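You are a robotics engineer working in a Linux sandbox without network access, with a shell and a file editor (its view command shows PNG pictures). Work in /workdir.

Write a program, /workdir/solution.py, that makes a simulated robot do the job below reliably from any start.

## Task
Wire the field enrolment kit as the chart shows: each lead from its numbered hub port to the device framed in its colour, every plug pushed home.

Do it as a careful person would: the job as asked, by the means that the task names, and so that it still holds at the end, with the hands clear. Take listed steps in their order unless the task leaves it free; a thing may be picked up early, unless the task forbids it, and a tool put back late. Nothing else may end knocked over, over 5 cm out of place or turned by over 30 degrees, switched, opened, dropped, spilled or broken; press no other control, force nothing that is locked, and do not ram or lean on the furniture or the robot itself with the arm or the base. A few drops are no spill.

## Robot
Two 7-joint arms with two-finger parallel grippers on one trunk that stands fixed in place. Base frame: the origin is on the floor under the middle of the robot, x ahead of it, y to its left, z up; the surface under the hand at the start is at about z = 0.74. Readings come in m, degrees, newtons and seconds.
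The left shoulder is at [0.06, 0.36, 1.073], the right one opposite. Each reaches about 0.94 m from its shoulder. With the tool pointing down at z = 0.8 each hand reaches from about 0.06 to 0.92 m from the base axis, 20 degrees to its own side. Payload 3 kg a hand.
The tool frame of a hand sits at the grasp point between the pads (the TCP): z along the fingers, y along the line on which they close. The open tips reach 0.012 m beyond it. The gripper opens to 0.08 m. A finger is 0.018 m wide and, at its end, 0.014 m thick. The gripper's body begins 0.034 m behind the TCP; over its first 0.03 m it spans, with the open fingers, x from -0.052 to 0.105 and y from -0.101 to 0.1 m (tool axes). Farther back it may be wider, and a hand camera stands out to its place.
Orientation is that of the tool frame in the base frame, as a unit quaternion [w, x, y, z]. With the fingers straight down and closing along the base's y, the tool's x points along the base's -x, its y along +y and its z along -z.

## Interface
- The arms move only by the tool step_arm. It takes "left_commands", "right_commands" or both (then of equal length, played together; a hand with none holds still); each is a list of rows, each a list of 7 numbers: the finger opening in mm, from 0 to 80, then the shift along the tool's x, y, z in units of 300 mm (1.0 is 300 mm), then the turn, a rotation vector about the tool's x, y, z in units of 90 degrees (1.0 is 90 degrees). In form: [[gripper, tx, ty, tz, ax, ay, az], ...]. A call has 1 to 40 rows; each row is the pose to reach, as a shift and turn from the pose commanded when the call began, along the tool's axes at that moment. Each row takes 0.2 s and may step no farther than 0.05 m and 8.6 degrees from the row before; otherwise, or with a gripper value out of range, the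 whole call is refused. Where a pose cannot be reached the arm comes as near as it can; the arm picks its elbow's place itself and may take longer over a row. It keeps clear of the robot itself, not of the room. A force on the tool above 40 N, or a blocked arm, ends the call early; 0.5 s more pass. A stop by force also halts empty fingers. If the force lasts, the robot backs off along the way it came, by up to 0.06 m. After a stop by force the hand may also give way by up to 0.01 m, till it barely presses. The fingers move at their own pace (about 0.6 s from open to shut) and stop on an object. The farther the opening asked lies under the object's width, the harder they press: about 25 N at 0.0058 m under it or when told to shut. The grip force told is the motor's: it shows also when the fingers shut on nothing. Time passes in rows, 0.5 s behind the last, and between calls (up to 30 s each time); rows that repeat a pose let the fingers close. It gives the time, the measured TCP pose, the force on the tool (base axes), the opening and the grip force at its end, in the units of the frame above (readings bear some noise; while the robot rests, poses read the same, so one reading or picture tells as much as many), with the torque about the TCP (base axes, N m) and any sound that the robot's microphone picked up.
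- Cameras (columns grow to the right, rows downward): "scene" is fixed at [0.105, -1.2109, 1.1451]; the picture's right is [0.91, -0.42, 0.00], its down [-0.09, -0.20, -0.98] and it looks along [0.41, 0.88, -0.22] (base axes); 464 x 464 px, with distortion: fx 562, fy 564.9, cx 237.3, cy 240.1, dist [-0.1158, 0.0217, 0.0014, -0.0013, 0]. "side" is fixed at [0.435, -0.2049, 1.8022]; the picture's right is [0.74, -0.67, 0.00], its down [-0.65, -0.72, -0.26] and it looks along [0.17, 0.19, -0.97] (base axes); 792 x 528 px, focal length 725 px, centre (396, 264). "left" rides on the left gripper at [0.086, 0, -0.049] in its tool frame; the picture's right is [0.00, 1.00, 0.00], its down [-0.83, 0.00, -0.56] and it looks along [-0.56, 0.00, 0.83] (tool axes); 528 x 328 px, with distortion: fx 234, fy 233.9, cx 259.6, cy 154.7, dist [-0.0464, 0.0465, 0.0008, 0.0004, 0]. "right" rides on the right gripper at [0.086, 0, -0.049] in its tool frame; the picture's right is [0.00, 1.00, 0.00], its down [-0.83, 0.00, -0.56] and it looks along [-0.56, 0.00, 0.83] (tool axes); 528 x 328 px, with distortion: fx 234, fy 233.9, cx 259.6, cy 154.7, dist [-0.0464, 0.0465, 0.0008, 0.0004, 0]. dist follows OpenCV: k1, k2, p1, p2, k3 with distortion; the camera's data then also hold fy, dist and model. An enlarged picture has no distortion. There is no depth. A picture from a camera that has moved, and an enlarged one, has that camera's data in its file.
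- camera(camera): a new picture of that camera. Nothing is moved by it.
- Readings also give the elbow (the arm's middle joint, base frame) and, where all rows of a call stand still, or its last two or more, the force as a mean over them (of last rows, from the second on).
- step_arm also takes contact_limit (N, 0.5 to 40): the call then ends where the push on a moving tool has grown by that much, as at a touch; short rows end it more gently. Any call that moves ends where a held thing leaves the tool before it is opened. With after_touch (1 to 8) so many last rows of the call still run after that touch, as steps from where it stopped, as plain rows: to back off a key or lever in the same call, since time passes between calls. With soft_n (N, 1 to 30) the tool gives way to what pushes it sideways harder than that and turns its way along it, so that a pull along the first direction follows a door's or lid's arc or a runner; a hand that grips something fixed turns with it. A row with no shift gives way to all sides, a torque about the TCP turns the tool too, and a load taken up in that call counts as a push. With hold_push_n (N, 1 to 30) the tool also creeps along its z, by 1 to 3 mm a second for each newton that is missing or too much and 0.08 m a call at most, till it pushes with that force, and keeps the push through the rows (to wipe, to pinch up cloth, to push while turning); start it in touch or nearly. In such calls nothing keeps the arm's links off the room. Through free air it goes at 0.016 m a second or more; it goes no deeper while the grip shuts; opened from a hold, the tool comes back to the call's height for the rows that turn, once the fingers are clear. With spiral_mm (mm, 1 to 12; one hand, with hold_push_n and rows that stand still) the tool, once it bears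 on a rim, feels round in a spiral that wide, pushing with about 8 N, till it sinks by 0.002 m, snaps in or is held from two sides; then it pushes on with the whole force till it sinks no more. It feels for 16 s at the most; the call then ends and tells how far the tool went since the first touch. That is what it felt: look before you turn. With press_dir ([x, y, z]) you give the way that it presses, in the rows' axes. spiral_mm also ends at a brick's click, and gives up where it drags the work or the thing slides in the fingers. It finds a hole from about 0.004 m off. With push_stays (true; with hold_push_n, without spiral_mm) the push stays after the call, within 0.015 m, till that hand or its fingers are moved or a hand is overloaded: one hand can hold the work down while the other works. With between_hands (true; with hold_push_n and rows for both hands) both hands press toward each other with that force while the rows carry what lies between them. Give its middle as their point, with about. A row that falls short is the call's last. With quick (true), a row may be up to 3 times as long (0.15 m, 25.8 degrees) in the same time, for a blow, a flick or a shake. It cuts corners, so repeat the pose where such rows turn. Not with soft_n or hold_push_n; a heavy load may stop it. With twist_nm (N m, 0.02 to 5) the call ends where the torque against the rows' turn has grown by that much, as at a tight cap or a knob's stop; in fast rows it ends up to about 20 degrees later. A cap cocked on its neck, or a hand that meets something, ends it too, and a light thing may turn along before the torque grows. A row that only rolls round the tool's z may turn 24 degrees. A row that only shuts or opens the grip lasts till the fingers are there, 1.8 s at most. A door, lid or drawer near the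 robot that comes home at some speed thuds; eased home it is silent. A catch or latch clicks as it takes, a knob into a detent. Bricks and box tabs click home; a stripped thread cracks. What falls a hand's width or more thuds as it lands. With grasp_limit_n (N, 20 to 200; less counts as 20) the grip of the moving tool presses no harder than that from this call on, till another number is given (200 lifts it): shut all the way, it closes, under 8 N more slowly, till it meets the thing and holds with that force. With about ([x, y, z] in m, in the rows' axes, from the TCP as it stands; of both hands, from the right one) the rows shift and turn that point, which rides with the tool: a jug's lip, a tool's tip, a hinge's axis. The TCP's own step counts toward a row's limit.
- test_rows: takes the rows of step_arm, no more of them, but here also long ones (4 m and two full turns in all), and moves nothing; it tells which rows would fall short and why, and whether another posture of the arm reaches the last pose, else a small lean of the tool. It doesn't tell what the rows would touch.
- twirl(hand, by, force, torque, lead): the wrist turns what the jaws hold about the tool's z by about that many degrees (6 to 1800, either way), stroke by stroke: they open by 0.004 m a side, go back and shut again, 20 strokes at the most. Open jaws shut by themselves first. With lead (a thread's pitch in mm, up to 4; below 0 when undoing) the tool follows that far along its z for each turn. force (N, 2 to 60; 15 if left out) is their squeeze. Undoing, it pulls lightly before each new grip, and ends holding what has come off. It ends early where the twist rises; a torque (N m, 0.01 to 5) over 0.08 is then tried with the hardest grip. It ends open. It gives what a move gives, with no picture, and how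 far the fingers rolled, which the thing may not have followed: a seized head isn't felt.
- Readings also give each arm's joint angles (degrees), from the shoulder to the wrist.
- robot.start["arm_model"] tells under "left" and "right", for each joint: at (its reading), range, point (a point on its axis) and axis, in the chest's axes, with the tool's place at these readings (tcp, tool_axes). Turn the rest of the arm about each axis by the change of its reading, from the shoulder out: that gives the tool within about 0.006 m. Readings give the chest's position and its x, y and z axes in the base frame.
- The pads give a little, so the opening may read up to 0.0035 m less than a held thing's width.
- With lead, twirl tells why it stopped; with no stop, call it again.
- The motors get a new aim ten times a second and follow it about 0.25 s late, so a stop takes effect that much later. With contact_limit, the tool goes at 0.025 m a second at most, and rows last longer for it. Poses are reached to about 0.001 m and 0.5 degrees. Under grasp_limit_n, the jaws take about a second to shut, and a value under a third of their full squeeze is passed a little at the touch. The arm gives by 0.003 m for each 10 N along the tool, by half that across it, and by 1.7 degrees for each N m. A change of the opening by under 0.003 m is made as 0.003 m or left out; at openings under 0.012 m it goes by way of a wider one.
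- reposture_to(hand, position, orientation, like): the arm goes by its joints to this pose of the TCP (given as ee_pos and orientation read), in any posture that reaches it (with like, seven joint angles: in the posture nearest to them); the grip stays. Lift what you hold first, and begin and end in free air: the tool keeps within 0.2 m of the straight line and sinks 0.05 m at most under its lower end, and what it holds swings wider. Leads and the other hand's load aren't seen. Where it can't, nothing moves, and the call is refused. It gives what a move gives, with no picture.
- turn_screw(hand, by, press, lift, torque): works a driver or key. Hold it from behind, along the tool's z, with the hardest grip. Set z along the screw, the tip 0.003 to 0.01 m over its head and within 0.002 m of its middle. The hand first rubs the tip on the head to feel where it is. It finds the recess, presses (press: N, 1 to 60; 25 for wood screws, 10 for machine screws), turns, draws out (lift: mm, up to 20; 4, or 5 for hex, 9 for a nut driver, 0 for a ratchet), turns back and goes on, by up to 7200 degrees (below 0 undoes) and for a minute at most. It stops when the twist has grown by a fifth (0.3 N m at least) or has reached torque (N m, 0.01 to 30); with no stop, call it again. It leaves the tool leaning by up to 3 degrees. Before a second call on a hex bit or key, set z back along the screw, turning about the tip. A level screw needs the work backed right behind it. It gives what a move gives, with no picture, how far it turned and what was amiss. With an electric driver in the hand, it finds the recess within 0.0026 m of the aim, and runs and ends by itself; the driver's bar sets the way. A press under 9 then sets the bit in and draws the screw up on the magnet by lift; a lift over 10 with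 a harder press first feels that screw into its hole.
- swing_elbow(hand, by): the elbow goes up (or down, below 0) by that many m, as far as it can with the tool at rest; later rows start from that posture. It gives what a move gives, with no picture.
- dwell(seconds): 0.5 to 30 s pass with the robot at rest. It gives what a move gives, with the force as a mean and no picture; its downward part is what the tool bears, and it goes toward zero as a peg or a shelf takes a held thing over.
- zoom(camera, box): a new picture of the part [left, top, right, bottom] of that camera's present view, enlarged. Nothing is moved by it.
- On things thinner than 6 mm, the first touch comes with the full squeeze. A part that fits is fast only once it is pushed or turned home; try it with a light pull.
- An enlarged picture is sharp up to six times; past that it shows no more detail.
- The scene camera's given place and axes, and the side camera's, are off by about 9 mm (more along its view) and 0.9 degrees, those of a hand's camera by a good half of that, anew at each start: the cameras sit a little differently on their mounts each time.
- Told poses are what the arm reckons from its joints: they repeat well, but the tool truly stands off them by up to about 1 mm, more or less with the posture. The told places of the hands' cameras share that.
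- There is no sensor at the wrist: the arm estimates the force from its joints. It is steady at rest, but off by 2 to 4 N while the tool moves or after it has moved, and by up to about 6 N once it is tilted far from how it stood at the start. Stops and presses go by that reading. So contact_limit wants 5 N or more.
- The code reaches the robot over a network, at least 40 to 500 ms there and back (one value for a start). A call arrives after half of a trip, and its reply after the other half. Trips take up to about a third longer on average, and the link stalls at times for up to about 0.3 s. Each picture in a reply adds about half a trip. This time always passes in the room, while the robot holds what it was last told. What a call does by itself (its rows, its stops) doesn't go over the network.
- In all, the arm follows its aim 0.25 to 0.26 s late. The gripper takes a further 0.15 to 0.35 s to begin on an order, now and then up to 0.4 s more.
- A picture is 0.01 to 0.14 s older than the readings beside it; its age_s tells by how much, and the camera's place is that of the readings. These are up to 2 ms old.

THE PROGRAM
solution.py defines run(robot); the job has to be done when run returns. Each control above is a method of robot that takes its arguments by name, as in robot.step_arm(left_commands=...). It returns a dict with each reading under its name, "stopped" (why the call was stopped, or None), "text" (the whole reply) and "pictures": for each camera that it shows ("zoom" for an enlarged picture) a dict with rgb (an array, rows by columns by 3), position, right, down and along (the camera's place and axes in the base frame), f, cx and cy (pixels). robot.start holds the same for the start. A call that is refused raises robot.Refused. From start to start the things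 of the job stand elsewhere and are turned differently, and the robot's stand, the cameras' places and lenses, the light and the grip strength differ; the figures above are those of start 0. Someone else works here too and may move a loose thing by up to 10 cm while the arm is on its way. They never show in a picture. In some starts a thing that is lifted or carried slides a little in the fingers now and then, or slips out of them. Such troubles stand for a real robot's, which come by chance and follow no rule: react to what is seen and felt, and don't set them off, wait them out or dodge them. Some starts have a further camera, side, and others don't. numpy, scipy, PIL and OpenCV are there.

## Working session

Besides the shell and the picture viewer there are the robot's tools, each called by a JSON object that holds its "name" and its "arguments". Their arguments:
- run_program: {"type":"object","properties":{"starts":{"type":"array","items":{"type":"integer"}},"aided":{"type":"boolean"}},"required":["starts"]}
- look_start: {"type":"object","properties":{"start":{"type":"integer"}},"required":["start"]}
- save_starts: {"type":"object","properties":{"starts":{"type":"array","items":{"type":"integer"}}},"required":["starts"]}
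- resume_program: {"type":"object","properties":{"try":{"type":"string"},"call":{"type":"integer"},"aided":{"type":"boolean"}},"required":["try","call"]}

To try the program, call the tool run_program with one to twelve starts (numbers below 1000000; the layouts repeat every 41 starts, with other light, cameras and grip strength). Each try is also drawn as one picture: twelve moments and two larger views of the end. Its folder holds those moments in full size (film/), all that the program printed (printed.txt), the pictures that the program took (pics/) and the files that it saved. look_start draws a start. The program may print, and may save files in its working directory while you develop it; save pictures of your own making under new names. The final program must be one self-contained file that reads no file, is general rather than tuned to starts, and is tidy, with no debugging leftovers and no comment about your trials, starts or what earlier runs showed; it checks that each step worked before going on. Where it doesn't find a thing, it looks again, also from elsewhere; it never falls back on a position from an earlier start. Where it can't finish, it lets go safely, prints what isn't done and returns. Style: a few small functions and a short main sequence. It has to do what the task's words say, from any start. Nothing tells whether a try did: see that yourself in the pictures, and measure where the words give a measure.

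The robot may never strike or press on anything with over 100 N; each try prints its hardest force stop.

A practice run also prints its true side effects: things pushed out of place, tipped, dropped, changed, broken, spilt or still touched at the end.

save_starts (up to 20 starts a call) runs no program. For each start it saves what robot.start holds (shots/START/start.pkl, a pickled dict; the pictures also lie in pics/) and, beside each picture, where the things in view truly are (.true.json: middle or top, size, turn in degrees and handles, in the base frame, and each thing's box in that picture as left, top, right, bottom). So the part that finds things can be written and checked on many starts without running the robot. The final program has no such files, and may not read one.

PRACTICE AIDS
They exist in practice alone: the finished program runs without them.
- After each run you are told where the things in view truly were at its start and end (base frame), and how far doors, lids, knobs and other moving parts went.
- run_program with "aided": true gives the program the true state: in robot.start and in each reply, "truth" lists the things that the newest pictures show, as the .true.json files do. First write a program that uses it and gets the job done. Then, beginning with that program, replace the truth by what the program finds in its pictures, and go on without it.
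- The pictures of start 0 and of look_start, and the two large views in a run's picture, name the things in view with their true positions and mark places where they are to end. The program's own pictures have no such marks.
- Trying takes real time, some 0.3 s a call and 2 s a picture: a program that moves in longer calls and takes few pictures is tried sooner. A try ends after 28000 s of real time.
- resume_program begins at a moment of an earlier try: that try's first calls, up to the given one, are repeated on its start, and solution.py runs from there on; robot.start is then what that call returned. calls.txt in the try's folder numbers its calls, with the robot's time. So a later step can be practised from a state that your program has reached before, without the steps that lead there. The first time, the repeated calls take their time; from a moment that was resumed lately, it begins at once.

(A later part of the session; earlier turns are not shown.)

```bash
cd /workdir && cat src/d_act.py
```

```text
# ---------------------------------------------------------------- the job's state

class Job:
    """The hands and the sockets' places and states. A socket is (colour, "hub" or "device")."""

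    def __init__(self, hands, chart, devices):
        self.hands, self.chart = hands, chart
        self.sockets = {(colour, "hub"): y for colour, y in zip(chart, PORT_Y)}
        self.sockets.update({(colour, "device"): y for colour, y in devices.items()})
        self.filled, self.pushed_home = set(), set()
        self.attempts = {socket: [] for socket in self.sockets}

    def unfinished(self):
        return [socket for socket in self.sockets if socket not in self.filled & self.pushed_home]

    def loose_ends(self, colour):
        return 2 - sum(socket[0] == colour for socket in self.filled)

    def clearance(self, pose, opening):
        """The least distance (m) between a hand in this pose and the kit with its plugs."""
        span, unit = opening / 2 + 0.014, np.linspace(-1, 1, 21)
        outline = [mesh([-0.009, 0.009], span * unit, [0.012, -0.01]),
                   mesh([-0.020, 0.0, 0.020], 0.101 * unit, [-0.034, -0.05, -0.07, -0.09]),
                   mesh(-0.036 + 0.016 * unit, [-0.02, 0.0, 0.02], [-0.046, -0.06]),
                   mesh([0.06, 0.085, 0.105], [-0.03, 0.0, 0.03], [-0.04, -0.07])]
        points = pose[:3] + np.vstack([part.reshape(-1, 3) for part in outline]) @ tool_axes(*pose[3:]).T
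        blocks = [(0.0, 0.0, 0.16, HUB_HEIGHT)]
        blocks += [(0.0, y, 0.036, KINDS[colour].device) for (colour, end), y in self.sockets.items() if end != "hub"]
        blocks += [(-0.031, self.sockets[socket], KINDS[socket[0]].width / 2, PORT_Z + 0.0065) for socket in self.filled]
        return min(np.max([front - points[:, 0], np.abs(points[:, 1] - y) - half, points[:, 2] - top], 0).min()
                   for front, y, half, top in blocks)


def survey(job):
    """Map the leads and see which sockets are filled; look again from elsewhere while a plug is missing."""
    scene, job.filled = Scene(), set()
    first = 1 if min(job.hands, key=lambda hand: abs(hand.pose[1])).pose[1] > 0 else -1
    places = [(-0.165, 0.25 * first, 0.28), (-0.165, -0.25 * first, 0.28), (-0.14, 0.0, 0.24),
              (-0.11, 0.36, 0.2), (-0.11, -0.36, 0.2), (-0.24, 0.3, 0.24), (-0.24, -0.3, 0.24)]
    for count, place in enumerate(places):
        sure = [plug.colour for plug in scene.plugs if plug.score > 0.68]
        if count >= 2 and all(sure.count(colour) >= job.loose_ends(colour) for colour in KINDS):
            break
        pose = np.array([*place, 0, -15, 0])
        hand = max(job.hands, key=lambda each: each.spare_reach(pose))
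        travel(job, hand, pose, grip=80)
        view = hand.look()
        scene.add(view)
        job.filled |= {socket for socket, y in job.sockets.items()
                       if job.attempts[socket] and sees_plug_in(view, socket[0], y)}
    scene.plugs = [plug for colour in KINDS
                   for plug in [each for each in scene.plugs if each.colour == colour][:job.loose_ends(colour)]]
    return scene


def make_way(job, hand, y):
    for other in job.hands:
        if other is not hand and other.side * (other.pose[1] - y) < 0.42:
            other.park()


def travel(job, hand, *poses, **options):
    """Move the empty hand over the kit and the leads to the first pose and on. Returns whether it got there."""
    goal = np.array(poses[0])
    make_way(job, hand, goal[1])
    for again in (False, True):
        if again or abs(hand.reading("joint angles")[2]) > 70:
            hand.unwind()
        height = max(0.125, min(hand.pose[2], goal[2]))
        hand.move([*hand.pose[:2], max(hand.pose[2], height)], [*goal[:2], max(goal[2], height), *goal[3:]], *poses,
                  hold=1, **options)
        if hand.off_by(poses[-1]) < 0.005:
            return True
    return False


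# ---------------------------------------------------------------- picking up

# The hand's pose on the lying plug, this far back from its middle and turned by spin from its heading.
Grasp = namedtuple("Grasp", "hand pose opening back spin cost")
# (pitch, back, spin, cost): holds that fit a socket, then holds that only serve to lay the plug elsewhere.
HOLDS = [(14, 0.006, 0, 0.0), (14, 0.010, 0, 0.1), (24, 0.007, 0, 0.1), (24, 0.011, 0, 0.15), (32, 0.009, 0, 0.25)]
HOLDS += [(8, back, spin, 1.2 + abs(back) * 5)
          for back in (-0.009, 0.003, 0.027, 0.044, 0.06, 0.076) for spin in (0, 180)]
BODY_HOLDS = [HOLDS[0], (8, 0.003, 180, 1.2)]


def low_edge(pitch, roll=0.0, opening=0.0):
    """Where the fingertips' lowest edge lies from the TCP: (ahead, up)."""
    cos, sin = direction(pitch)
    return 0.012 * sin - 0.009 * cos, -0.012 * cos - 0.009 * sin - (opening / 2 + 0.014) * abs(np.sin(np.radians(roll)))


def outline(plug):
    kind = KINDS[plug.colour]
    return along(plug, *np.moveaxis(mesh(np.linspace(-0.019, HALF_BODY + 0.6 * kind.tip, 14),
                                         np.linspace(-0.5, 0.5, 5) * kind.width, 0.0)[..., :2], -1, 0)).reshape(-1, 2)


def plugs_within(scene, plug, frame, forward, sideways):
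    """Whether a plug other than this one reaches into a box that is given ahead of and beside a frame."""
    for other in scene.plugs:
        if np.hypot(other.x - plug.x, other.y - plug.y) > 0.004:
            ahead, left = ((outline(other) - [frame.x, frame.y]) @ turn("z", frame.heading)[:2, :2]).T
            if ((forward[0] < ahead) & (ahead < forward[1]) & (sideways[0] < left) & (left < sideways[1])).any():
                return True
    return False


def on_body(grasp):
    return grasp.back < HALF_BODY


def fits_socket(grasp):
    return grasp.spin == 0 and 0.005 < grasp.back < HALF_BODY


def pose_at(spot, grasp):
    """The hand's pose that lays the held plug on a spot."""
    yaw = grasp.pose[3] + wrap(spot.heading + grasp.spin - grasp.pose[3])
    return np.array([*along(spot, -grasp.back, 0.0), grasp.pose[2], yaw, grasp.pose[4], 0])


def socket_pose(job, socket, grasp, gap=0.0):
    """The hand's pose with the held plug's body this far before its socket."""
    rise = grasp.pose[2] - KINDS[socket[0]].height / 2
    return np.array([-gap - HALF_BODY - grasp.back, job.sockets[socket], PORT_Z + rise, 0, grasp.pose[4], 0])


def can_insert(job, socket, grasp):
    home = socket_pose(job, socket, grasp)
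    return (fits_socket(grasp) and home[4] > 5 and grasp.hand.spare_reach(home) > -0.002
            and job.clearance(home, KINDS[socket[0]].width) > 0.001)


def hold_place(scene, plug, back):
    """The place and heading of a lead this far back from its plug's middle."""
    if back < 0.03:
        return Plug(plug.colour, *along(plug, -back, 0.0), plug.heading, 0)
    cord, index = scene.trace(plug), round((back - 0.024) / 0.004)
    ahead = cord[index - 2] - cord[index + 2]
    return Plug(plug.colour, *cord[index], np.degrees(np.arctan2(ahead[1], ahead[0])), 0)


def plan_grasps(job, scene, plug, socket, holds=HOLDS):
    """The ways to take this plug for this socket, the best first."""
    cords, grasps = scene.others(plug.colour), []
    for pitch, back, spin, cost in holds:
        width = KINDS[plug.colour].width if back < HALF_BODY else 0.007
        opening, place = width + 0.005, hold_place(scene, plug, back)
        place = place._replace(heading=place.heading + spin)
        forward, reach = (-0.007, 0.013), opening / 2 + 0.0145
        if plugs_within(scene, plug, place, forward, (-reach, reach)):
            continue
        ahead = np.linspace(*forward, 10)[:, None]
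        under = scene.read(cords, along(place, ahead, np.linspace(-reach, reach, 31))).mean()
        over = scene.read(cords, along(place, ahead, np.linspace(-0.3, 0.3, 5) * width)).mean()
        for hand, lean in itertools.product(job.hands, (0, 4)):
            yaw = wrap(place.heading + 45 * hand.side) - 45 * hand.side
            roll = lean * -np.sign(direction(yaw)[1])
            height = (0.004 if under > 0.02 and back < 0.03 else 0.001) - low_edge(pitch, roll, opening)[1]
            pose = np.array([place.x, place.y, height, yaw, pitch, roll])
            if hand.spare_reach(pose) > 0 and job.clearance(pose, opening) > 0.003:
                grasp = Grasp(hand, pose, opening, back, spin, 0)
                spare = min(hand.spare_reach(socket_pose(job, socket, grasp)), hand.spare_reach(pose))
                tried = sum((hand, back, spin) == earlier for earlier in job.attempts[socket])
                relay = fits_socket(grasp) and not can_insert(job, socket, grasp)
                grasps.append(grasp._replace(cost=cost + (2 if back < 0.03 else 12) * under + 8 * over + 0.01 * lean
                                             + 0.7 * tried + 0.9 * relay - 0.3 * spare))
    return sorted(grasps, key=lambda grasp: grasp.cost)


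def grips(hand, size):
    """Whether the shut fingers hold something of this size."""
    return -0.0017 < hand.reading("opening") - size < 0.0006


def holding(grasp, kind):
    if on_body(grasp):
        return grips(grasp.hand, kind.width) or grips(grasp.hand, kind.height)
    return 0.002 < grasp.hand.reading("opening") < 0.0075


def pick(job, plug, socket, grasp):
    """Look again from close by and take the plug. Returns the grasp as it came out, or None."""
    hand = grasp.hand
    if not travel(job, hand, aim([plug.x, plug.y, 0.005], grasp.pose[3], 14, 0.16), grip=1000 * grasp.opening):
        return None
    scene = Scene((max(plug.x - 0.12, -0.37), min(plug.x + 0.12, -0.002)), (plug.y - 0.12, plug.y + 0.12))
    seen = [each for each in scene.add(hand.look()).plugs
            if each.colour == plug.colour and np.hypot(each.x - plug.x, each.y - plug.y) < 0.02]
    grasps = [each for plug in seen[:1] for each in plan_grasps(job, scene, plug, socket)
              if each.hand is hand and each.cost < grasp.cost + 0.8 and abs(each.pose[3] - grasp.pose[3]) < 45]
    if not grasps:
        return None
    grasp = grasps[0]
    above = grasp.pose + [0, 0, 0.016, 0, 0, 0]
    hand.move(above + [0, 0, 0.035, 0, 0, 0], above, grip=1000 * grasp.opening, hold=1)
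    if hand.off_by(above) < 0.003:
        hand.move(grasp.pose, step=0.004, contact_limit=7)
    if hand.off_by(grasp.pose) < 0.007:
        hand.shift(grip=0, hold=1, touching=True)
        if holding(grasp, KINDS[plug.colour]):
            return grasp._replace(pose=hand.measured())
        hand.shift(grip=1000 * grasp.opening, hold=1)
    hand.shift(dz=0.06)
    return None


# ---------------------------------------------------------------- getting at plugs that lie awkwardly

def fingertip_pose(x, y, height, pitch):
    """The hand's pose with the low edge of the shut fingers at this point."""
    ahead, up = low_edge(pitch)
    return np.array([x - ahead, y, height - up, 0, pitch, 0])


def plan_press(job, scene, plug):
    """The pose in which the shut fingers bear on this plug's top, as flat and as fully as there is room; or None."""
    options = []
    for pitch, short, aside in itertools.product((3, 10, 18, 25, 32), np.arange(-0.004, 0.0085, 0.001),
                                                 (0.0, -0.008, 0.008, -0.016, 0.016)):
        x = plug.x - short + (-0.009 if pitch <= 10 else 0.002)
        options.append((0.01 * pitch + 40 * abs(short) + 10 * abs(aside), x, plug.y + aside, pitch))
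    for _, x, y, pitch in sorted(options):
        pose = fingertip_pose(x, y, KINDS[plug.colour].height, pitch)
        if (job.clearance(pose, 0) > 0.001 and any(hand.spare_reach(pose) > 0 for hand in job.hands)
                and not plugs_within(scene, plug, Plug("", x, y, 0, 0), (-0.001, 0.019 - 0.0004 * pitch), (-0.014, 0.014))):
            return pose
    return None


def plan_slide(job, scene, plug, socket, press, holds):
    """The shift (x, y), first along the kit and then across, to the nearest place where the plug can be taken."""
    (anchor, plugged), cords, rest = far_end(job, scene, plug), scene.others(plug.colour), scene.without(plug)
    (near, far), (right, left) = np.percentile(outline(plug), [0, 100], axis=0).T + [0.002, -0.002]
    room, options = KINDS[plug.colour].width / 2 + 0.021, []

    def path_is_free(dx, dy):
        legs = [((near, far), (right + min(dy, 0), left + max(dy, 0)))] if dy else []
        legs.append(((near + min(dx, 0), far + max(dx, 0)), (right + dy - 0.004, left + dy + 0.004)))
        return (not any(plugs_within(rest, plug, Plug("", 0, 0, 0, 0), *leg) for leg in legs)
                and all(job.clearance(press + [0, part * dy, 0, 0, 0, 0], 0) > 0.001 for part in (0.5, 1)))

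    for x, dy in itertools.product(np.append(np.arange(-0.114, -0.26, -0.012), min(plug.x, -0.114)),
                                   0.012 * np.arange(-7, 8)):
        ploughed = scene.read(cords, mesh(np.linspace(plug.x, x, 60), plug.y + dy, 0.0)[:, :2]).mean()
        if np.hypot(x - plug.x, dy) > 0.011 and (not plugged or np.hypot(*(anchor - [x, plug.y + dy])) < CORD_SPAN):
            options.append((abs(x - plug.x) * (1 + 3 * ploughed) + abs(dy), x - plug.x, dy))
    for _, dx, dy in sorted(options) if press[4] <= 10 else []:
        goal = plug._replace(x=plug.x + dx, y=plug.y + dy)
        if (path_is_free(dx, dy) and not plugs_within(rest, goal, goal, (-0.018, 0.012), (-room, room))
                and plan_grasps(job, rest, goal, socket, holds)):
            return dx, dy
    return (-0.025, 0.0) if plug.x > -0.05 and path_is_free(-0.03, 0.0) else None


def slide(job, press, dx, dy):
    """Press on a plug and slide it, a little too far and back, which leaves room beside the cords it has pushed."""
    hand, up = max(job.hands, key=lambda each: each.spare_reach(press)), np.array([0, 0, 0.001, 0, 0, 0])
    if (travel(job, hand, press + 45 * up, press + 12 * up, grip=0)
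            and not hand.move(press - 3 * up, step=0.004, contact_limit=7)):
        start = hand.pose[:3] - [0, 0, 0.002]
        hand.move(start, start + [0, dy, 0], start + [dx - 0.012 * (dx < -0.026), dy, 0], start + [dx, dy, 0],
                  step=0.01, touching=True)
    hand.move(hand.pose[:3] + [0, 0, 0.01], hand.pose[:3] + [-0.005, 0, 0.05])


def plan_hook(job, scene, plug):
    """The pose nearest to a plug in which the shut fingers fit between its cord and the kit, or None."""
    cord = scene.trace(plug, 0.45)
    for y in cord[4:-4:2, 1]:
        x = cord[np.abs(cord[:, 1] - y) < 0.016, 0].max() + 0.0045
        pose = fingertip_pose(x, y, 0.0003, 25)
        if (job.clearance(pose, 0) > 0.001 and x > -0.1
                and not plugs_within(scene, plug, Plug("", x, y, 0, 0), (-0.06, 0.02), (-0.018, 0.018))):
            return pose
    return None


def hook(job, landing):
    """Set the shut fingers down behind a cord and draw it away from the kit."""
    hand, up = max(job.hands, key=lambda each: each.spare_reach(landing)), np.array([0, 0, 0.001, 0, 0, 0])
    if travel(job, hand, landing + 50 * up, landing + 15 * up, grip=0):
        hand.move(landing, step=0.004, contact_limit=7)
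    if hand.off_by(landing) < 0.007:
        hand.move(landing[:3] - [0.006, 0, 0], landing[:3] - [0.05, 0, 0], step=0.015)
    hand.move(hand.pose[:3] + [0, 0, 0.01], hand.pose[:3] + [-0.005, 0, 0.05])


def free_up(job, scene, plug, holds):
    """Move a plug to where one of these holds fits it, or at least nearer to that. Returns whether it was tried."""
    hindering = [other for other in scene.without(plug).plugs if min(other.x, plug.x) > -0.1
                 and (other.colour == plug.colour or abs(other.y - plug.y) < 0.05)]
    for each in [plug] + hindering:
        socket = next(socket for socket in job.sockets if socket[0] == each.colour and socket not in job.filled)
        press = plan_press(job, scene, each)
        shift = press is not None and plan_slide(job, scene, each, socket, press, holds)
        if shift:
            slide(job, press, *shift)
            return True
        landing = plan_hook(job, scene, each) if press is None and each.x > -0.06 else None
        if landing is not None:
            hook(job, landing)
            return True
    return False


# ---------------------------------------------------------------- plugging in and laying down

def carry(job, hand, goal):
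    """Take the held plug to a pose before the kit, by a way that lays the slack cord down without a twist."""
    start, across = hand.pose, goal[1] - hand.pose[1]
    make_way(job, hand, goal[1])
    bight = [min(start[0] + 0.25 * abs(across), -0.1), start[1] + 0.4 * across, 0.062, 0.4 * start[3]]
    front = [np.clip(start[0], -0.2, -0.15), goal[1], 0.06, *goal[3:]]
    hand.move([*start[:2], 0.04], bight, front, goal, step=0.03, hold=1)
    return hand.off_by(goal) < 0.005


def regauge(grasp, kind):
    """The grasp, corrected by a picture of how the plug really sits between the fingers."""
    hand = grasp.hand
    pose = hand.measured()
    pivot = pose[:3] + 0.008 * tool_axes(*pose[3:])[:, 2]
    middle = pose[:3] + [grasp.back, 0, kind.height / 2 - grasp.pose[2]]
    lift, tilt = see_held(hand.look([170, 195, 362, 314]), pivot, middle, kind)
    if abs(tilt) <= 5:
        return grasp._replace(pose=grasp.pose - [0, 0, lift + 0.02 * direction(tilt)[1], 0, 0, 0])
    back, _, up = middle - pivot + turn("y", tilt) @ (pivot - pose[:3] + [0, 0, lift])
    return grasp._replace(back=back, pose=np.array([*grasp.pose[:2], kind.height / 2 - up, 0, pose[4] - tilt, 0]))


def push_home(hand, rim):
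    """Push the plug ever harder until it snaps in, unless its tip stays on the socket's rim."""
    for force in (16, 20, 24, 28, 31, 33):
        x = hand.measured()[0]
        if hand.snapped or (force > 24 and x < rim + 0.004):
            break
        hand.move([x + force / 3300], step=0.004, hold=1, touching=True)
    return hand.snapped


def let_go(hand, kind):
    hand.move(hand.measured()[:1], touching=True)
    hand.shift(grip=1000 * kind.width + 6, hold=1)
    hand.move(hand.pose[:3] + [-0.004, 0, 0.02], hand.pose[:3] + [-0.02, 0, 0.06])


def plug_in(job, socket, grasp):
    """Carry the held plug to its socket and push it home. Returns the grasp as it is now."""
    hand, kind = grasp.hand, KINDS[socket[0]]
    arrived = carry(job, hand, socket_pose(job, socket, grasp, kind.tip + 0.022))
    for feel in (False, True):
        if not arrived or not grips(hand, kind.width):
            break
        grasp = regauge(grasp, kind)
        if not can_insert(job, socket, grasp):
            break
        rim, hand.snapped = socket_pose(job, socket, grasp, kind.tip), False
        hand.move(rim - [0.012, 0, 0, 0, 0, 0], rim - [0.005, 0, 0, 0, 0, 0], hold=1)
        hand.move(socket_pose(job, socket, grasp), step=0.002, contact_limit=7)
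        if feel:
            hand.shift(hold=9, hold_push_n=18, spiral_mm=4, press_dir=tool_axes(*hand.pose[3:])[0].tolist())
            hand.pose = hand.measured()
        if push_home(hand, rim[0]):
            let_go(hand, kind)
            job.pushed_home.add(socket)
            break
        hand.move([rim[0] - 0.008], rim - [0.022, 0, 0, 0, 0, 0], step=0.01, hold=1)
    return grasp


def reseat(job, socket):
    """Take hold of a plug that sits in its socket without having been heard to snap in, and push it home."""
    kind = KINDS[socket[0]]
    job.filled.remove(socket)
    for hand, pitch in itertools.product(job.hands, (14, 24, 32)):
        grasp = Grasp(hand, np.array([0, 0, 0.001 - low_edge(pitch)[1], 0, pitch, 0]), 0, 0.009, 0, 0)
        pose = socket_pose(job, socket, grasp, 0.002)
        if can_insert(job, socket, grasp) and travel(job, hand, pose + [-0.004, 0, 0.03, 0, 0, 0],
                                                     grip=1000 * kind.width + 6):
            hand.move(pose, step=0.004, contact_limit=7)
            hand.shift(grip=0, hold=1, touching=True)
            if grips(hand, kind.width):
                hand.snapped = False
                push_home(hand, -np.inf)
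                job.pushed_home.add(socket)
            return let_go(hand, kind)


def far_end(job, scene, plug):
    """Where the other end of this plug's lead is, and whether it is plugged in."""
    for socket in job.filled:
        if socket[0] == plug.colour:
            return np.array([-2 * HALF_BODY, job.sockets[socket]]), True
    ends = [[other.x, other.y] for other in scene.plugs if other.colour == plug.colour and other != plug]
    return np.array(ends[0] if ends else scene.trace(plug, CORD_SPAN)[-1]), False


def free_spot(job, scene, plug, socket, grasp, stretch):
    """The hand's pose that lays the held plug where it is easy to take again, with its cord stretched if asked."""
    hand, (anchor, plugged), spots = grasp.hand, far_end(job, scene, plug), []
    cords, unit, room = scene.others(plug.colour), np.linspace(-1, 1, 13), 0.05 if stretch else 0.032
    for x, y in itertools.product(np.arange(-0.255, -0.11, 0.015), np.arange(-0.52, 0.53, 0.02)):
        span, outward = np.hypot(x - anchor[0], y - anchor[1]), np.degrees(np.arctan2(y - anchor[1], x - anchor[0]))
        for heading in (outward,) if stretch else (plug.heading, np.clip(plug.heading, -50, 50)):
            spot = Plug(plug.colour, x, y, heading, 0)
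            pose, box = pose_at(spot, grasp), along(spot, 0.03 * unit[:, None], 0.8 * room * unit)
            if (span < CORD_SPAN + 0.05 * (not plugged) and np.hypot(x - plug.x, y - plug.y) > 0.03
                    and hand.spare_reach(pose) > 0):
                cost = 0.6 * np.linalg.norm(pose[:2] - hand.pose[:2]) + 0.001 * abs(pose[3] - hand.pose[3])
                spots.append((cost + scene.read(cords, box).mean() + 4 * stretch * max(CORD_SPAN - span, 0), spot))
    for _, spot in sorted(spots):
        pose = pose_at(spot, grasp)
        if (not plugs_within(scene, plug, spot, (-0.03 - grasp.back, 0.035), (-room, room))
                and job.clearance(pose, grasp.opening) > 0.003 + 0.03 * stretch
                and any(can_insert(job, socket, each) for each in plan_grasps(job, scene, spot, socket, HOLDS[:4]))):
            return pose
    return pose_at(plug, grasp)


def roll_flat(hand, kind):
    """Roll the plug between the fingers off its side with a rising stroke of one pad: one way, else the other."""
    low = np.array([*hand.pose[:2], 0.003 - low_edge(hand.pose[4])[1]])
    for way in (1, -1):
        aside = way * np.append(direction(hand.pose[3] + 90), 0.0)
        start, low = low + (0.021 - kind.height / 2) * aside, low + 0.022 * aside
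        hand.shift(grip=46, hold=2)
        hand.move(start, start + 0.03 * aside + [0, 0, 0.016], step=0.004)
        hand.move(hand.pose[:3] + [0, 0, 0.008], low + [0, 0, 0.024], low + [0, 0, 0.012], step=0.015)
        hand.move(low, step=0.004, contact_limit=7)
        hand.shift(grip=0, hold=1, touching=True)
        if not grips(hand, kind.height):
            break


def lay_down(job, scene, plug, socket, grasp):
    """Lay the held plug on a free spot. One that lay on its side is rolled flat there, with its cord stretched."""
    hand, kind = grasp.hand, KINDS[plug.colour]
    grasp = grasp._replace(pose=np.array([*grasp.pose[:3], hand.pose[3], max(grasp.pose[4], -20), 0]))
    on_side = on_body(grasp) and not grips(hand, kind.width)
    pose = free_spot(job, scene.without(plug), plug, socket, grasp, on_side)
    make_way(job, hand, pose[1])
    hand.move([min(hand.pose[0], -0.08), hand.pose[1], 0.06], [*pose[:2], 0.06, *pose[3:]], step=0.02, contact_limit=12)
    hand.move([*hand.pose[:2], pose[2] + 0.016])
    hand.move([*hand.pose[:2], pose[2]], step=0.004, contact_limit=7)
    if on_side and job.clearance(hand.pose, grasp.opening) > 0.03:
        roll_flat(hand, kind)
    hand.shift(grip=1000 * grasp.opening + 4, hold=3)
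    hand.shift(dz=0.06)
```

```bash
cd /workdir && cat src/e_plan.py src/xdev.py; cat dv.py pk.py sv.py t_slide.py
```

```text
# ---------------------------------------------------------------- the order of work

def lies_over(scene, upper, lower):
    """How much more of the second cord than of the first is hidden where the two meet."""
    widths = [scene.masks[colour].sum(0) for colour in (upper, lower)]
    lines = []
    for colour, width in zip((upper, lower), widths):
        seen = np.flatnonzero(width > 2)
        middle = np.arange(len(scene.points)) @ scene.masks[colour][:, seen] / width[seen]
        lines.append(np.interp(np.arange(len(width)), seen, middle, left=np.nan, right=np.nan))
    meeting = np.abs(lines[0] - lines[1]) < 2.5
    return np.minimum(widths[0], 4)[meeting].sum() - np.minimum(widths[1], 4)[meeting].sum()


def hub_order(job, scene):
    """The order for the hub ends that leaves no cord hooked round another."""
    ends = {}
    for colour in KINDS:
        plugs = sorted((plug for plug in scene.plugs if plug.colour == colour), key=lambda plug: -plug.y)
        ends[colour] = (plugs[0], plugs[-1]) if plugs else (Plug(colour, -0.2, 0, 0, 0),) * 2
    sides = {colour: np.sign(job.sockets[colour, "device"]) for colour in KINDS}
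    wishes = []
    for one, other in itertools.combinations(KINDS, 2):
        (a, b), (c, d) = ends[one], ends[other]
        nearer = [np.interp(y, [b.y, a.y], [b.x, a.x]) > np.interp(y, [d.y, c.y], [d.x, c.x])
                  for y in (min(a.y, c.y), max(b.y, d.y))]
        if nearer[0] == nearer[1]:
            first = nearer[0]
        else:
            first = lies_over(scene, one, other) > 0
            if sides[one] != sides[other] and nearer[0] == (sides[one] < 0):
                first = not first
        apart = abs(job.sockets[one, "hub"] - job.sockets[other, "hub"])
        weight = 0.3 if sides[one] == sides[other] else 1 + (apart / 0.1) ** 3
        wishes.append((one, other, weight) if first else (other, one, weight))
    return min(itertools.permutations(KINDS),
               key=lambda order: sum(weight for one, other, weight in wishes if order.index(one) > order.index(other)))


def plug_for(job, scene, socket):
    """The loose plug that belongs in this socket: of two, the one on the device's side goes to the device."""
    colour, end = socket
    plugs = sorted((plug for plug in scene.plugs if plug.colour == colour),
                   key=lambda plug: plug.y * job.sockets[colour, "device"])
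    return plugs[0 if end == "hub" else -1] if plugs else None


def advance(job, scene, socket):
    """One attempt to bring a plug nearer to being home in this socket. Returns whether there was anything to try."""
    plug, attempts = plug_for(job, scene, socket), job.attempts[socket]
    if socket in job.filled:
        attempts.append(None)
        reseat(job, socket)
        return True
    job.pushed_home.discard(socket)
    if plug is None:
        return False
    grasps = plan_grasps(job, scene, plug, socket)
    awkward = [other for other in scene.plugs
               if other != plug and other.x > -0.07 and abs(other.y - job.sockets[socket]) < 0.06 and len(attempts) < 4]
    if not grasps or (not fits_socket(grasps[0]) and len(attempts) % 2 == 0):
        awkward.insert(0, plug)
    if any(free_up(job, scene, each, HOLDS[:2] if grasps and each == plug else BODY_HOLDS) for each in awkward):
        attempts.append(None)
        return True
    if not grasps:
        return False
    grasp = pick(job, plug, socket, grasps[0])
    attempts.append(None if grasp else (grasps[0].hand, grasps[0].back, grasps[0].spin))
    if grasp and grips(grasp.hand, KINDS[plug.colour].width) and can_insert(job, socket, grasp):
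        grasp = plug_in(job, socket, grasp)
    if grasp and socket not in job.pushed_home and grasp.hand.reading("opening") > 0.002:
        lay_down(job, scene, plug, socket, grasp)
    return True


def wire(job, order):
    """Plug in the hub ends in this order and then the device ends; a stubborn one waits for the others."""
    sockets = [(colour, "hub") for colour in order]
    sockets += sorted(((colour, "device") for colour in KINDS), key=lambda socket: abs(job.sockets[socket]))
    while True:
        scene = survey(job)
        todo = [socket for socket in sockets if socket in job.unfinished() and len(job.attempts[socket]) < 24]
        todo.sort(key=lambda socket: len(job.attempts[socket]) // 8)
        if not any(advance(job, scene, socket) for socket in todo):
            return


def prepare(robot, hands):
    """Find the hub, the chart and the devices. Returns the job, or None."""
    if not find_hub(robot, hands):
        return None
    hands = [hand for hand in hands if calibrate(take_turn(hands, hand))]
    chart = hands and read_chart(hands[-1])
    devices = chart and find_devices(hands)
    return Job(hands, chart, devices) if devices else None


def withdraw(hand):
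    """Set down whatever the hand still holds and take it clear of the kit."""
    with contextlib.suppress(hand.robot.Refused):
        if hand.grip == 0 and hand.reading("opening") > 0.002:
            hand.move([min(hand.pose[0], -0.1)], [min(hand.pose[0], -0.1), hand.pose[1], 0.02], contact_limit=10)
            hand.shift(grip=30, hold=2)
        hand.park()


def run(robot):
    hands, job = [Hand(robot, "left"), Hand(robot, "right")], None
    try:
        job = prepare(robot, hands)
        if job:
            wire(job, hub_order(job, survey(job)))
    except robot.Refused as refusal:
        print("The robot refused a call:", refusal)
    for hand in hands:
        withdraw(hand)
    if job is None:
        print("Not done: the hub, its chart or the devices could not be made out; no lead is plugged in.")
        return
    for colour, end in job.unfinished():
        print(f"Not done: the {colour} lead is not home in its {end} socket.")

# ================================================================ dev
import time, pickle, inspect, base64
np.set_printoptions(suppress=True, linewidth=200, precision=4)
N = [0]; T0 = time.time(); G = {'t': 0}
def log(*a):
    with open('log.txt', 'a') as f: print('[%d t=%.0f r=%.0f]' % (N[0], G['t'], time.time() - T0), *a, file=f)
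def mm(p): return '(' + ' '.join('%.1f' % (v * (1000 if i < 3 else 1)) for i, v in enumerate(p)) + ')'
def ps(p): return '%s(%.0f %.0f %.0f %.2f)' % (p.colour[:3], p.x * 1e3, p.y * 1e3, p.heading, p.score)
def js(h): return 'J' + str(h.reading('joint angles').round().astype(int).tolist()).replace(' ', '')
def truth(job, *cols):
    h = job.hands[0]; out = []
    for t in h.robot.truth or []:
        if 'plug' in t['name'] and (not cols or t['name'].split()[0] in cols):
            c = turn('z', -h.frame[3]) @ (np.array(t['centre']) - h.frame[:3])
            out.append('%s%s y%.0f t%.0f' % (t['name'][:3], mm(c), wrap(t['yaw'] + 90), t['tilt']))
    log('TRUTH', '; '.join(out))
class Spy:
    def __init__(s, r):
        s.r = r; s.start = r.start; s.Refused = r.Refused; s.truth = r.start.get('truth')
    def __getattr__(s, k):
        f = getattr(s.r, k)
        def g(**kw):
            L = f(**kw); N[0] += 1; G['t'] = L.get('t', G['t'])
            if 'truth' in L and L['truth']: s.truth = L['truth']
            for l in L['text'].split('\n'):
                if not l.startswith(('t:', 'left_', 'right_', 'chest', 'left joints', 'right joints')) and 'stops so far' not in l and l.strip() and k in ('step_arm', 'reposture_to', 'swing_elbow') and 'as was asked' not in l and not l.startswith('done'):
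                    log('      >', l[:150])
            return L
        return g
_look = Hand.look
def look(s, box=None):
    v = _look(s, box)
    pickle.dump((v.picture, s.frame, s.mount, s.name, s.measured(), s.robot.truth, G.get('ctx')), open('p%03d_%s.pkl' % (N[0], inspect.stack()[1].function), 'wb'))
    return v
Hand.look = look
_move = Hand.move
def move(s, *w, **k):
    r = _move(s, *w, **k)
    if 'contact_limit' in k or 'hold_push_n' in k or k.get('touching') or not r:
        log('    ', s.name[0], 'to', mm(w[-1]), 'at', mm(s.measured()), 'F', s.force().round(0), 'op %.1f' % (1e3 * s.reading('opening')), '' if r else 'STOP')
    return r
Hand.move = move
def spy(name, before=None, after=None):
    f = globals()[name]
    def g(*a, **k):
        if before: log(name, before(*a, **k))
        r = f(*a, **k)
        if after: log(name, '->', after(r, *a))
        return r
    globals()[name] = g
def gs(g): return g and '%s %s back %.0f spin %d cost %.2f' % (g.hand.name, mm(g.pose), g.back * 1e3, g.spin, g.cost)
def _sv(r, job):
    G['job'] = job
    pickle.dump(dict(hands=[(h.name, h.frame, h.mount) for h in job.hands], chart=job.chart, sockets=job.sockets, done=job.filled & job.pushed_home, order=G.get('order'), plugs=[tuple(p) for p in r.plugs]), open('s%03d.pkl' % N[0], 'wb'))
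    now = sorted(r.plugs, key=lambda p: (p.y < 0, -p.x)); old = G.get('plugs', []); G['plugs'] = now
    same = lambda p, ps_: any(p.colour == q.colour and np.hypot(p.x - q.x, p.y - q.y) < 0.004 and abs(wrap(p.heading - q.heading)) < 8 for q in ps_)
    odd = [t for t in (job.hands[0].robot.truth or []) if 'plug' in t['name'] and 0.7475 < t['centre'][2] < 0.77]
    return '%d: ' % len(now) + ' '.join(ps(p) for p in now if not same(p, old)) + ''.join(' ^%s%.0f' % (t['name'][:3], (t['centre'][2] - .74) * 1e3) for t in odd)
spy('survey', None, _sv)
spy('calibrate', None, lambda r, h: (h.name, r, h.frame, h.mount))
spy('find_devices', None, lambda r, *a: r and {k: round(float(v) * 1e3, 1) for k, v in r.items()})
spy('read_chart', None, lambda r, *a: r)
spy('hub_order', None, lambda r, *a: G.update(order=r) or r)
spy('hook', lambda job, a: mm(a))
spy('slide', lambda job, a, dx, dy: mm(a) + ' by ' + mm([dx, dy]))
spy('pick', lambda job, plug, socket, g: '%s %s %s' % (ps(plug), socket, gs(g)), lambda r, *a: gs(r))
spy('plug_in', lambda job, socket, g: G.update(sock=socket) or socket, lambda r, job, socket, g: socket in job.pushed_home)
_rg = regauge
def regauge(g, kind):
    G['ctx'] = (G['sock'], g.pose, g.back, 0); return _rg(g, kind)
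spy('see_held', None, lambda r, *a: 'lift %.1f tilt %.0f' % (r[0] * 1e3, r[1]))
spy('lay_down', lambda job, scene, plug, *a: ps(plug))
spy('free_spot', None, lambda r, *a: (mm(r), a[-1]))
_un = Hand.unwind
def unwind(s):
    a = js(s); _un(s); log('unwind', s.name, a, js(s))
Hand.unwind = unwind
spy('roll_flat', None, lambda r, h, k: h.reading('opening'))
spy('reseat', lambda job, s: s)
STATE = None
MODE = None
_run = run
def run(robot):
    robot = Spy(robot)
    if STATE:
        st = pickle.loads(base64.b64decode(STATE)); N[0] = st['n']
        hands = []
        for name, frame, mount in st['hands']:
            h = Hand(robot, name); h.mount = mount; h.set_frame(frame); hands.append(h)
        job = Job(hands, st['chart'], {c: y for (c, e), y in st['sockets'].items() if e == 'device'}); job.pushed_home = set(st['done']); job.filled = set(st['done'])
        for s in st['done']: job.attempts[s].append(None)
        G['order'] = st['order']
        if 'experiment' in globals(): return experiment(job)
        order = st['order']
        if not order: order = hub_order(job, survey(job))
        wire(job, order)
        for h in job.hands: withdraw(h)
    else:
        _run(robot); job = G.get('job')
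    log('DONE', job and job.unfinished()); print('DONE', job and job.unfinished())
import pickle, numpy as np, cv2, glob
import solution as S
def V(f):
    d=pickle.load(open(f,'rb')); v=S.View(d[0],d[1],d[2]); v.d=d; return v
def u8(a): return np.ascontiguousarray(np.clip(a,0,255).astype(np.uint8)[...,::-1])
def sheet(ims,cols,out='v/m.png'):
    ims=list(ims)
    H=max(i.shape[0] for i in ims); W=max(i.shape[1] for i in ims)
    ims=[np.pad(i,((0,H-i.shape[0]),(0,W-i.shape[1]),(0,0))) for i in ims]
    while len(ims)%cols: ims.append(ims[0]*0)
    cv2.imwrite(out,np.vstack([np.hstack(ims[i:i+cols]) for i in range(0,len(ims),cols)]))
def tk(v,name=None):
    "truth in kit frame"
    out=[]
    for t in v.d[5] or []:
        if 'plug' in t['name']:
            c=S.turn('z',-v.d[1][3])@(np.array(t['centre'])-v.d[1][:3]); out.append((t['name'].split()[0],c,S.wrap(t['yaw']+90-v.d[1][3]),t['tilt']))
    return out
class FakeRobot:
    def __init__(s,n=0): s.start=pickle.load(open('shots/%d/start.pkl'%n,'rb'))
def load(run,n,start=None):
    "job and scene at survey n"
    run=glob.glob('runs/%s*'%run)[0]; start=int(run.split('start')[1])%41 if start is None else start
    num=lambda f:int(f.split('/')[-1][1:].split('_')[0].split('.')[0])
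    st=pickle.load(open(run+'/s%03d.pkl'%n,'rb')); r=FakeRobot(start); hands=[]
    for name,frame,mount in st['hands']:
        h=S.Hand(r,name); h.mount=mount; h.set_frame(frame); hands.append(h)
    job=S.Job(hands,st['chart'],{c:y for (c,e),y in st['sockets'].items() if e=='device'}); job.filled=set(st['done']); job.pushed_home=set(st['done'])
    prev=max([num(f) for f in glob.glob(run+'/s[0-9]*.pkl') if num(f)<n],default=-1)
    views=[V(p) for p in sorted(glob.glob(run+'/p*_survey.pkl'),key=num) if prev<num(p)<=n]
    sc=S.Scene()
    for v in views: sc.add(v)
    return job,sc,views
#!/usr/bin/env python3
"""pk.py cols scale files.pkl... -> v/m.png (rotated 180)"""
import sys, cv2, numpy as np, pickle
cols,sc=int(sys.argv[1]),float(sys.argv[2])
ims=[]
for f in sys.argv[3:]:
    im=pickle.load(open(f,'rb'))[0]['rgb'][::-1,::-1,::-1]
    im=cv2.resize(im,None,fx=sc,fy=sc,interpolation=cv2.INTER_CUBIC if sc>1 else cv2.INTER_AREA)
    cv2.putText(im,f.split('start')[-1][:-4],(3,14),0,.5,(0,255,255),1)
    ims.append(im)
H=max(i.shape[0] for i in ims); W=max(i.shape[1] for i in ims)
ims=[np.pad(i,((0,H-i.shape[0]),(0,W-i.shape[1]),(0,0))) for i in ims]
while len(ims)%cols: ims.append(ims[0]*0)
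cv2.imwrite('v/m.png',np.vstack([np.hstack(ims[i:i+cols]) for i in range(0,len(ims),cols)]))
#!/usr/bin/env python3
"""sv.py run cols scale [numbers...] : rectified surveys with detections"""
import sys
from dv import *
run=glob.glob('runs/%s*'%sys.argv[1])[0]; cols=int(sys.argv[2]); sc=float(sys.argv[3])
ss=sorted(glob.glob(run+'/s[0-9]*.pkl'),key=lambda f:int(f.split('/s')[-1][:-4])); ps=sorted(glob.glob(run+'/p*_survey.pkl'))
num=lambda f:int(f.split('/')[-1][1:].split('_')[0].split('.')[0])
want=[int(a) for a in sys.argv[4:]]
ims=[]; prev=-1
r=.001/sc; xs=np.arange(.05,-.35,-r); ys=np.arange(.56,-.56,-r); P=S.mesh(xs,ys,.0055)
for f in ss:
    n=num(f); mine=[p for p in ps if prev<num(p)<=n][:2]; prev=n
    if want and n not in want: continue
    im=np.zeros(P.shape,np.float32); best=np.full(P.shape[:2],9.)
    for p in mine:
        v=V(p); t=v.sample(P); d=np.where(t.sum(2)>0,np.linalg.norm(P-v.origin,axis=-1),9); m=d<best; im[m]=t[m]; best=np.minimum(best,d)
    im=u8(im*min(1.6,150/np.median(im[...,1]))); st=pickle.load(open(f,'rb'))
    for p in st['plugs']:
        p=S.Plug(*p); a,b=S.along(p,0,0),S.along(p,.03,0)
        q=lambda a:(int((.56-a[1])/r),int((.05-a[0])/r))
        cv2.line(im,q(a),q(b),(0,0,0),1); cv2.circle(im,q(a),2,(0,0,0),-1)
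    cv2.putText(im,str(n),(3,14),0,.5,(0,255,255),1); ims.append(im)
sheet(ims,cols)
from dv import *
import time,sys
for run in sys.argv[1:]:
    n=int(sorted(glob.glob('runs/'+run+'/s[0-9]*.pkl'))[0][-7:-4])
    job,sc,views=load(run,n); print(run)
    for p in sorted(sc.plugs,key=lambda p:(p.y<0,-p.x)):
        if p.score<.68: continue
        s=(p.colour,'hub'); g=S.plan_grasps(job,sc,p,s)
        if g and S.fits_socket(g[0]): continue
        t=time.time(); pr=S.plan_press(job,sc,p); sh=pr is not None and S.plan_slide(job,sc,p,s,pr,S.BODY_HOLDS); h=S.plan_hook(job,sc,p) if not sh else None
        f=lambda a: None if a is None or a is False else (np.array(a)*([1e3,1e3,1e3,1,1,1][:len(a)])).round().astype(int).tolist()
        print('  %s %.0f %.0f %.0f'%(p.colour,p.x*1e3,p.y*1e3,p.heading),'press',f(pr),'shift',f(sh),'hook',f(h),'%.1fs'%(time.time()-t))
```

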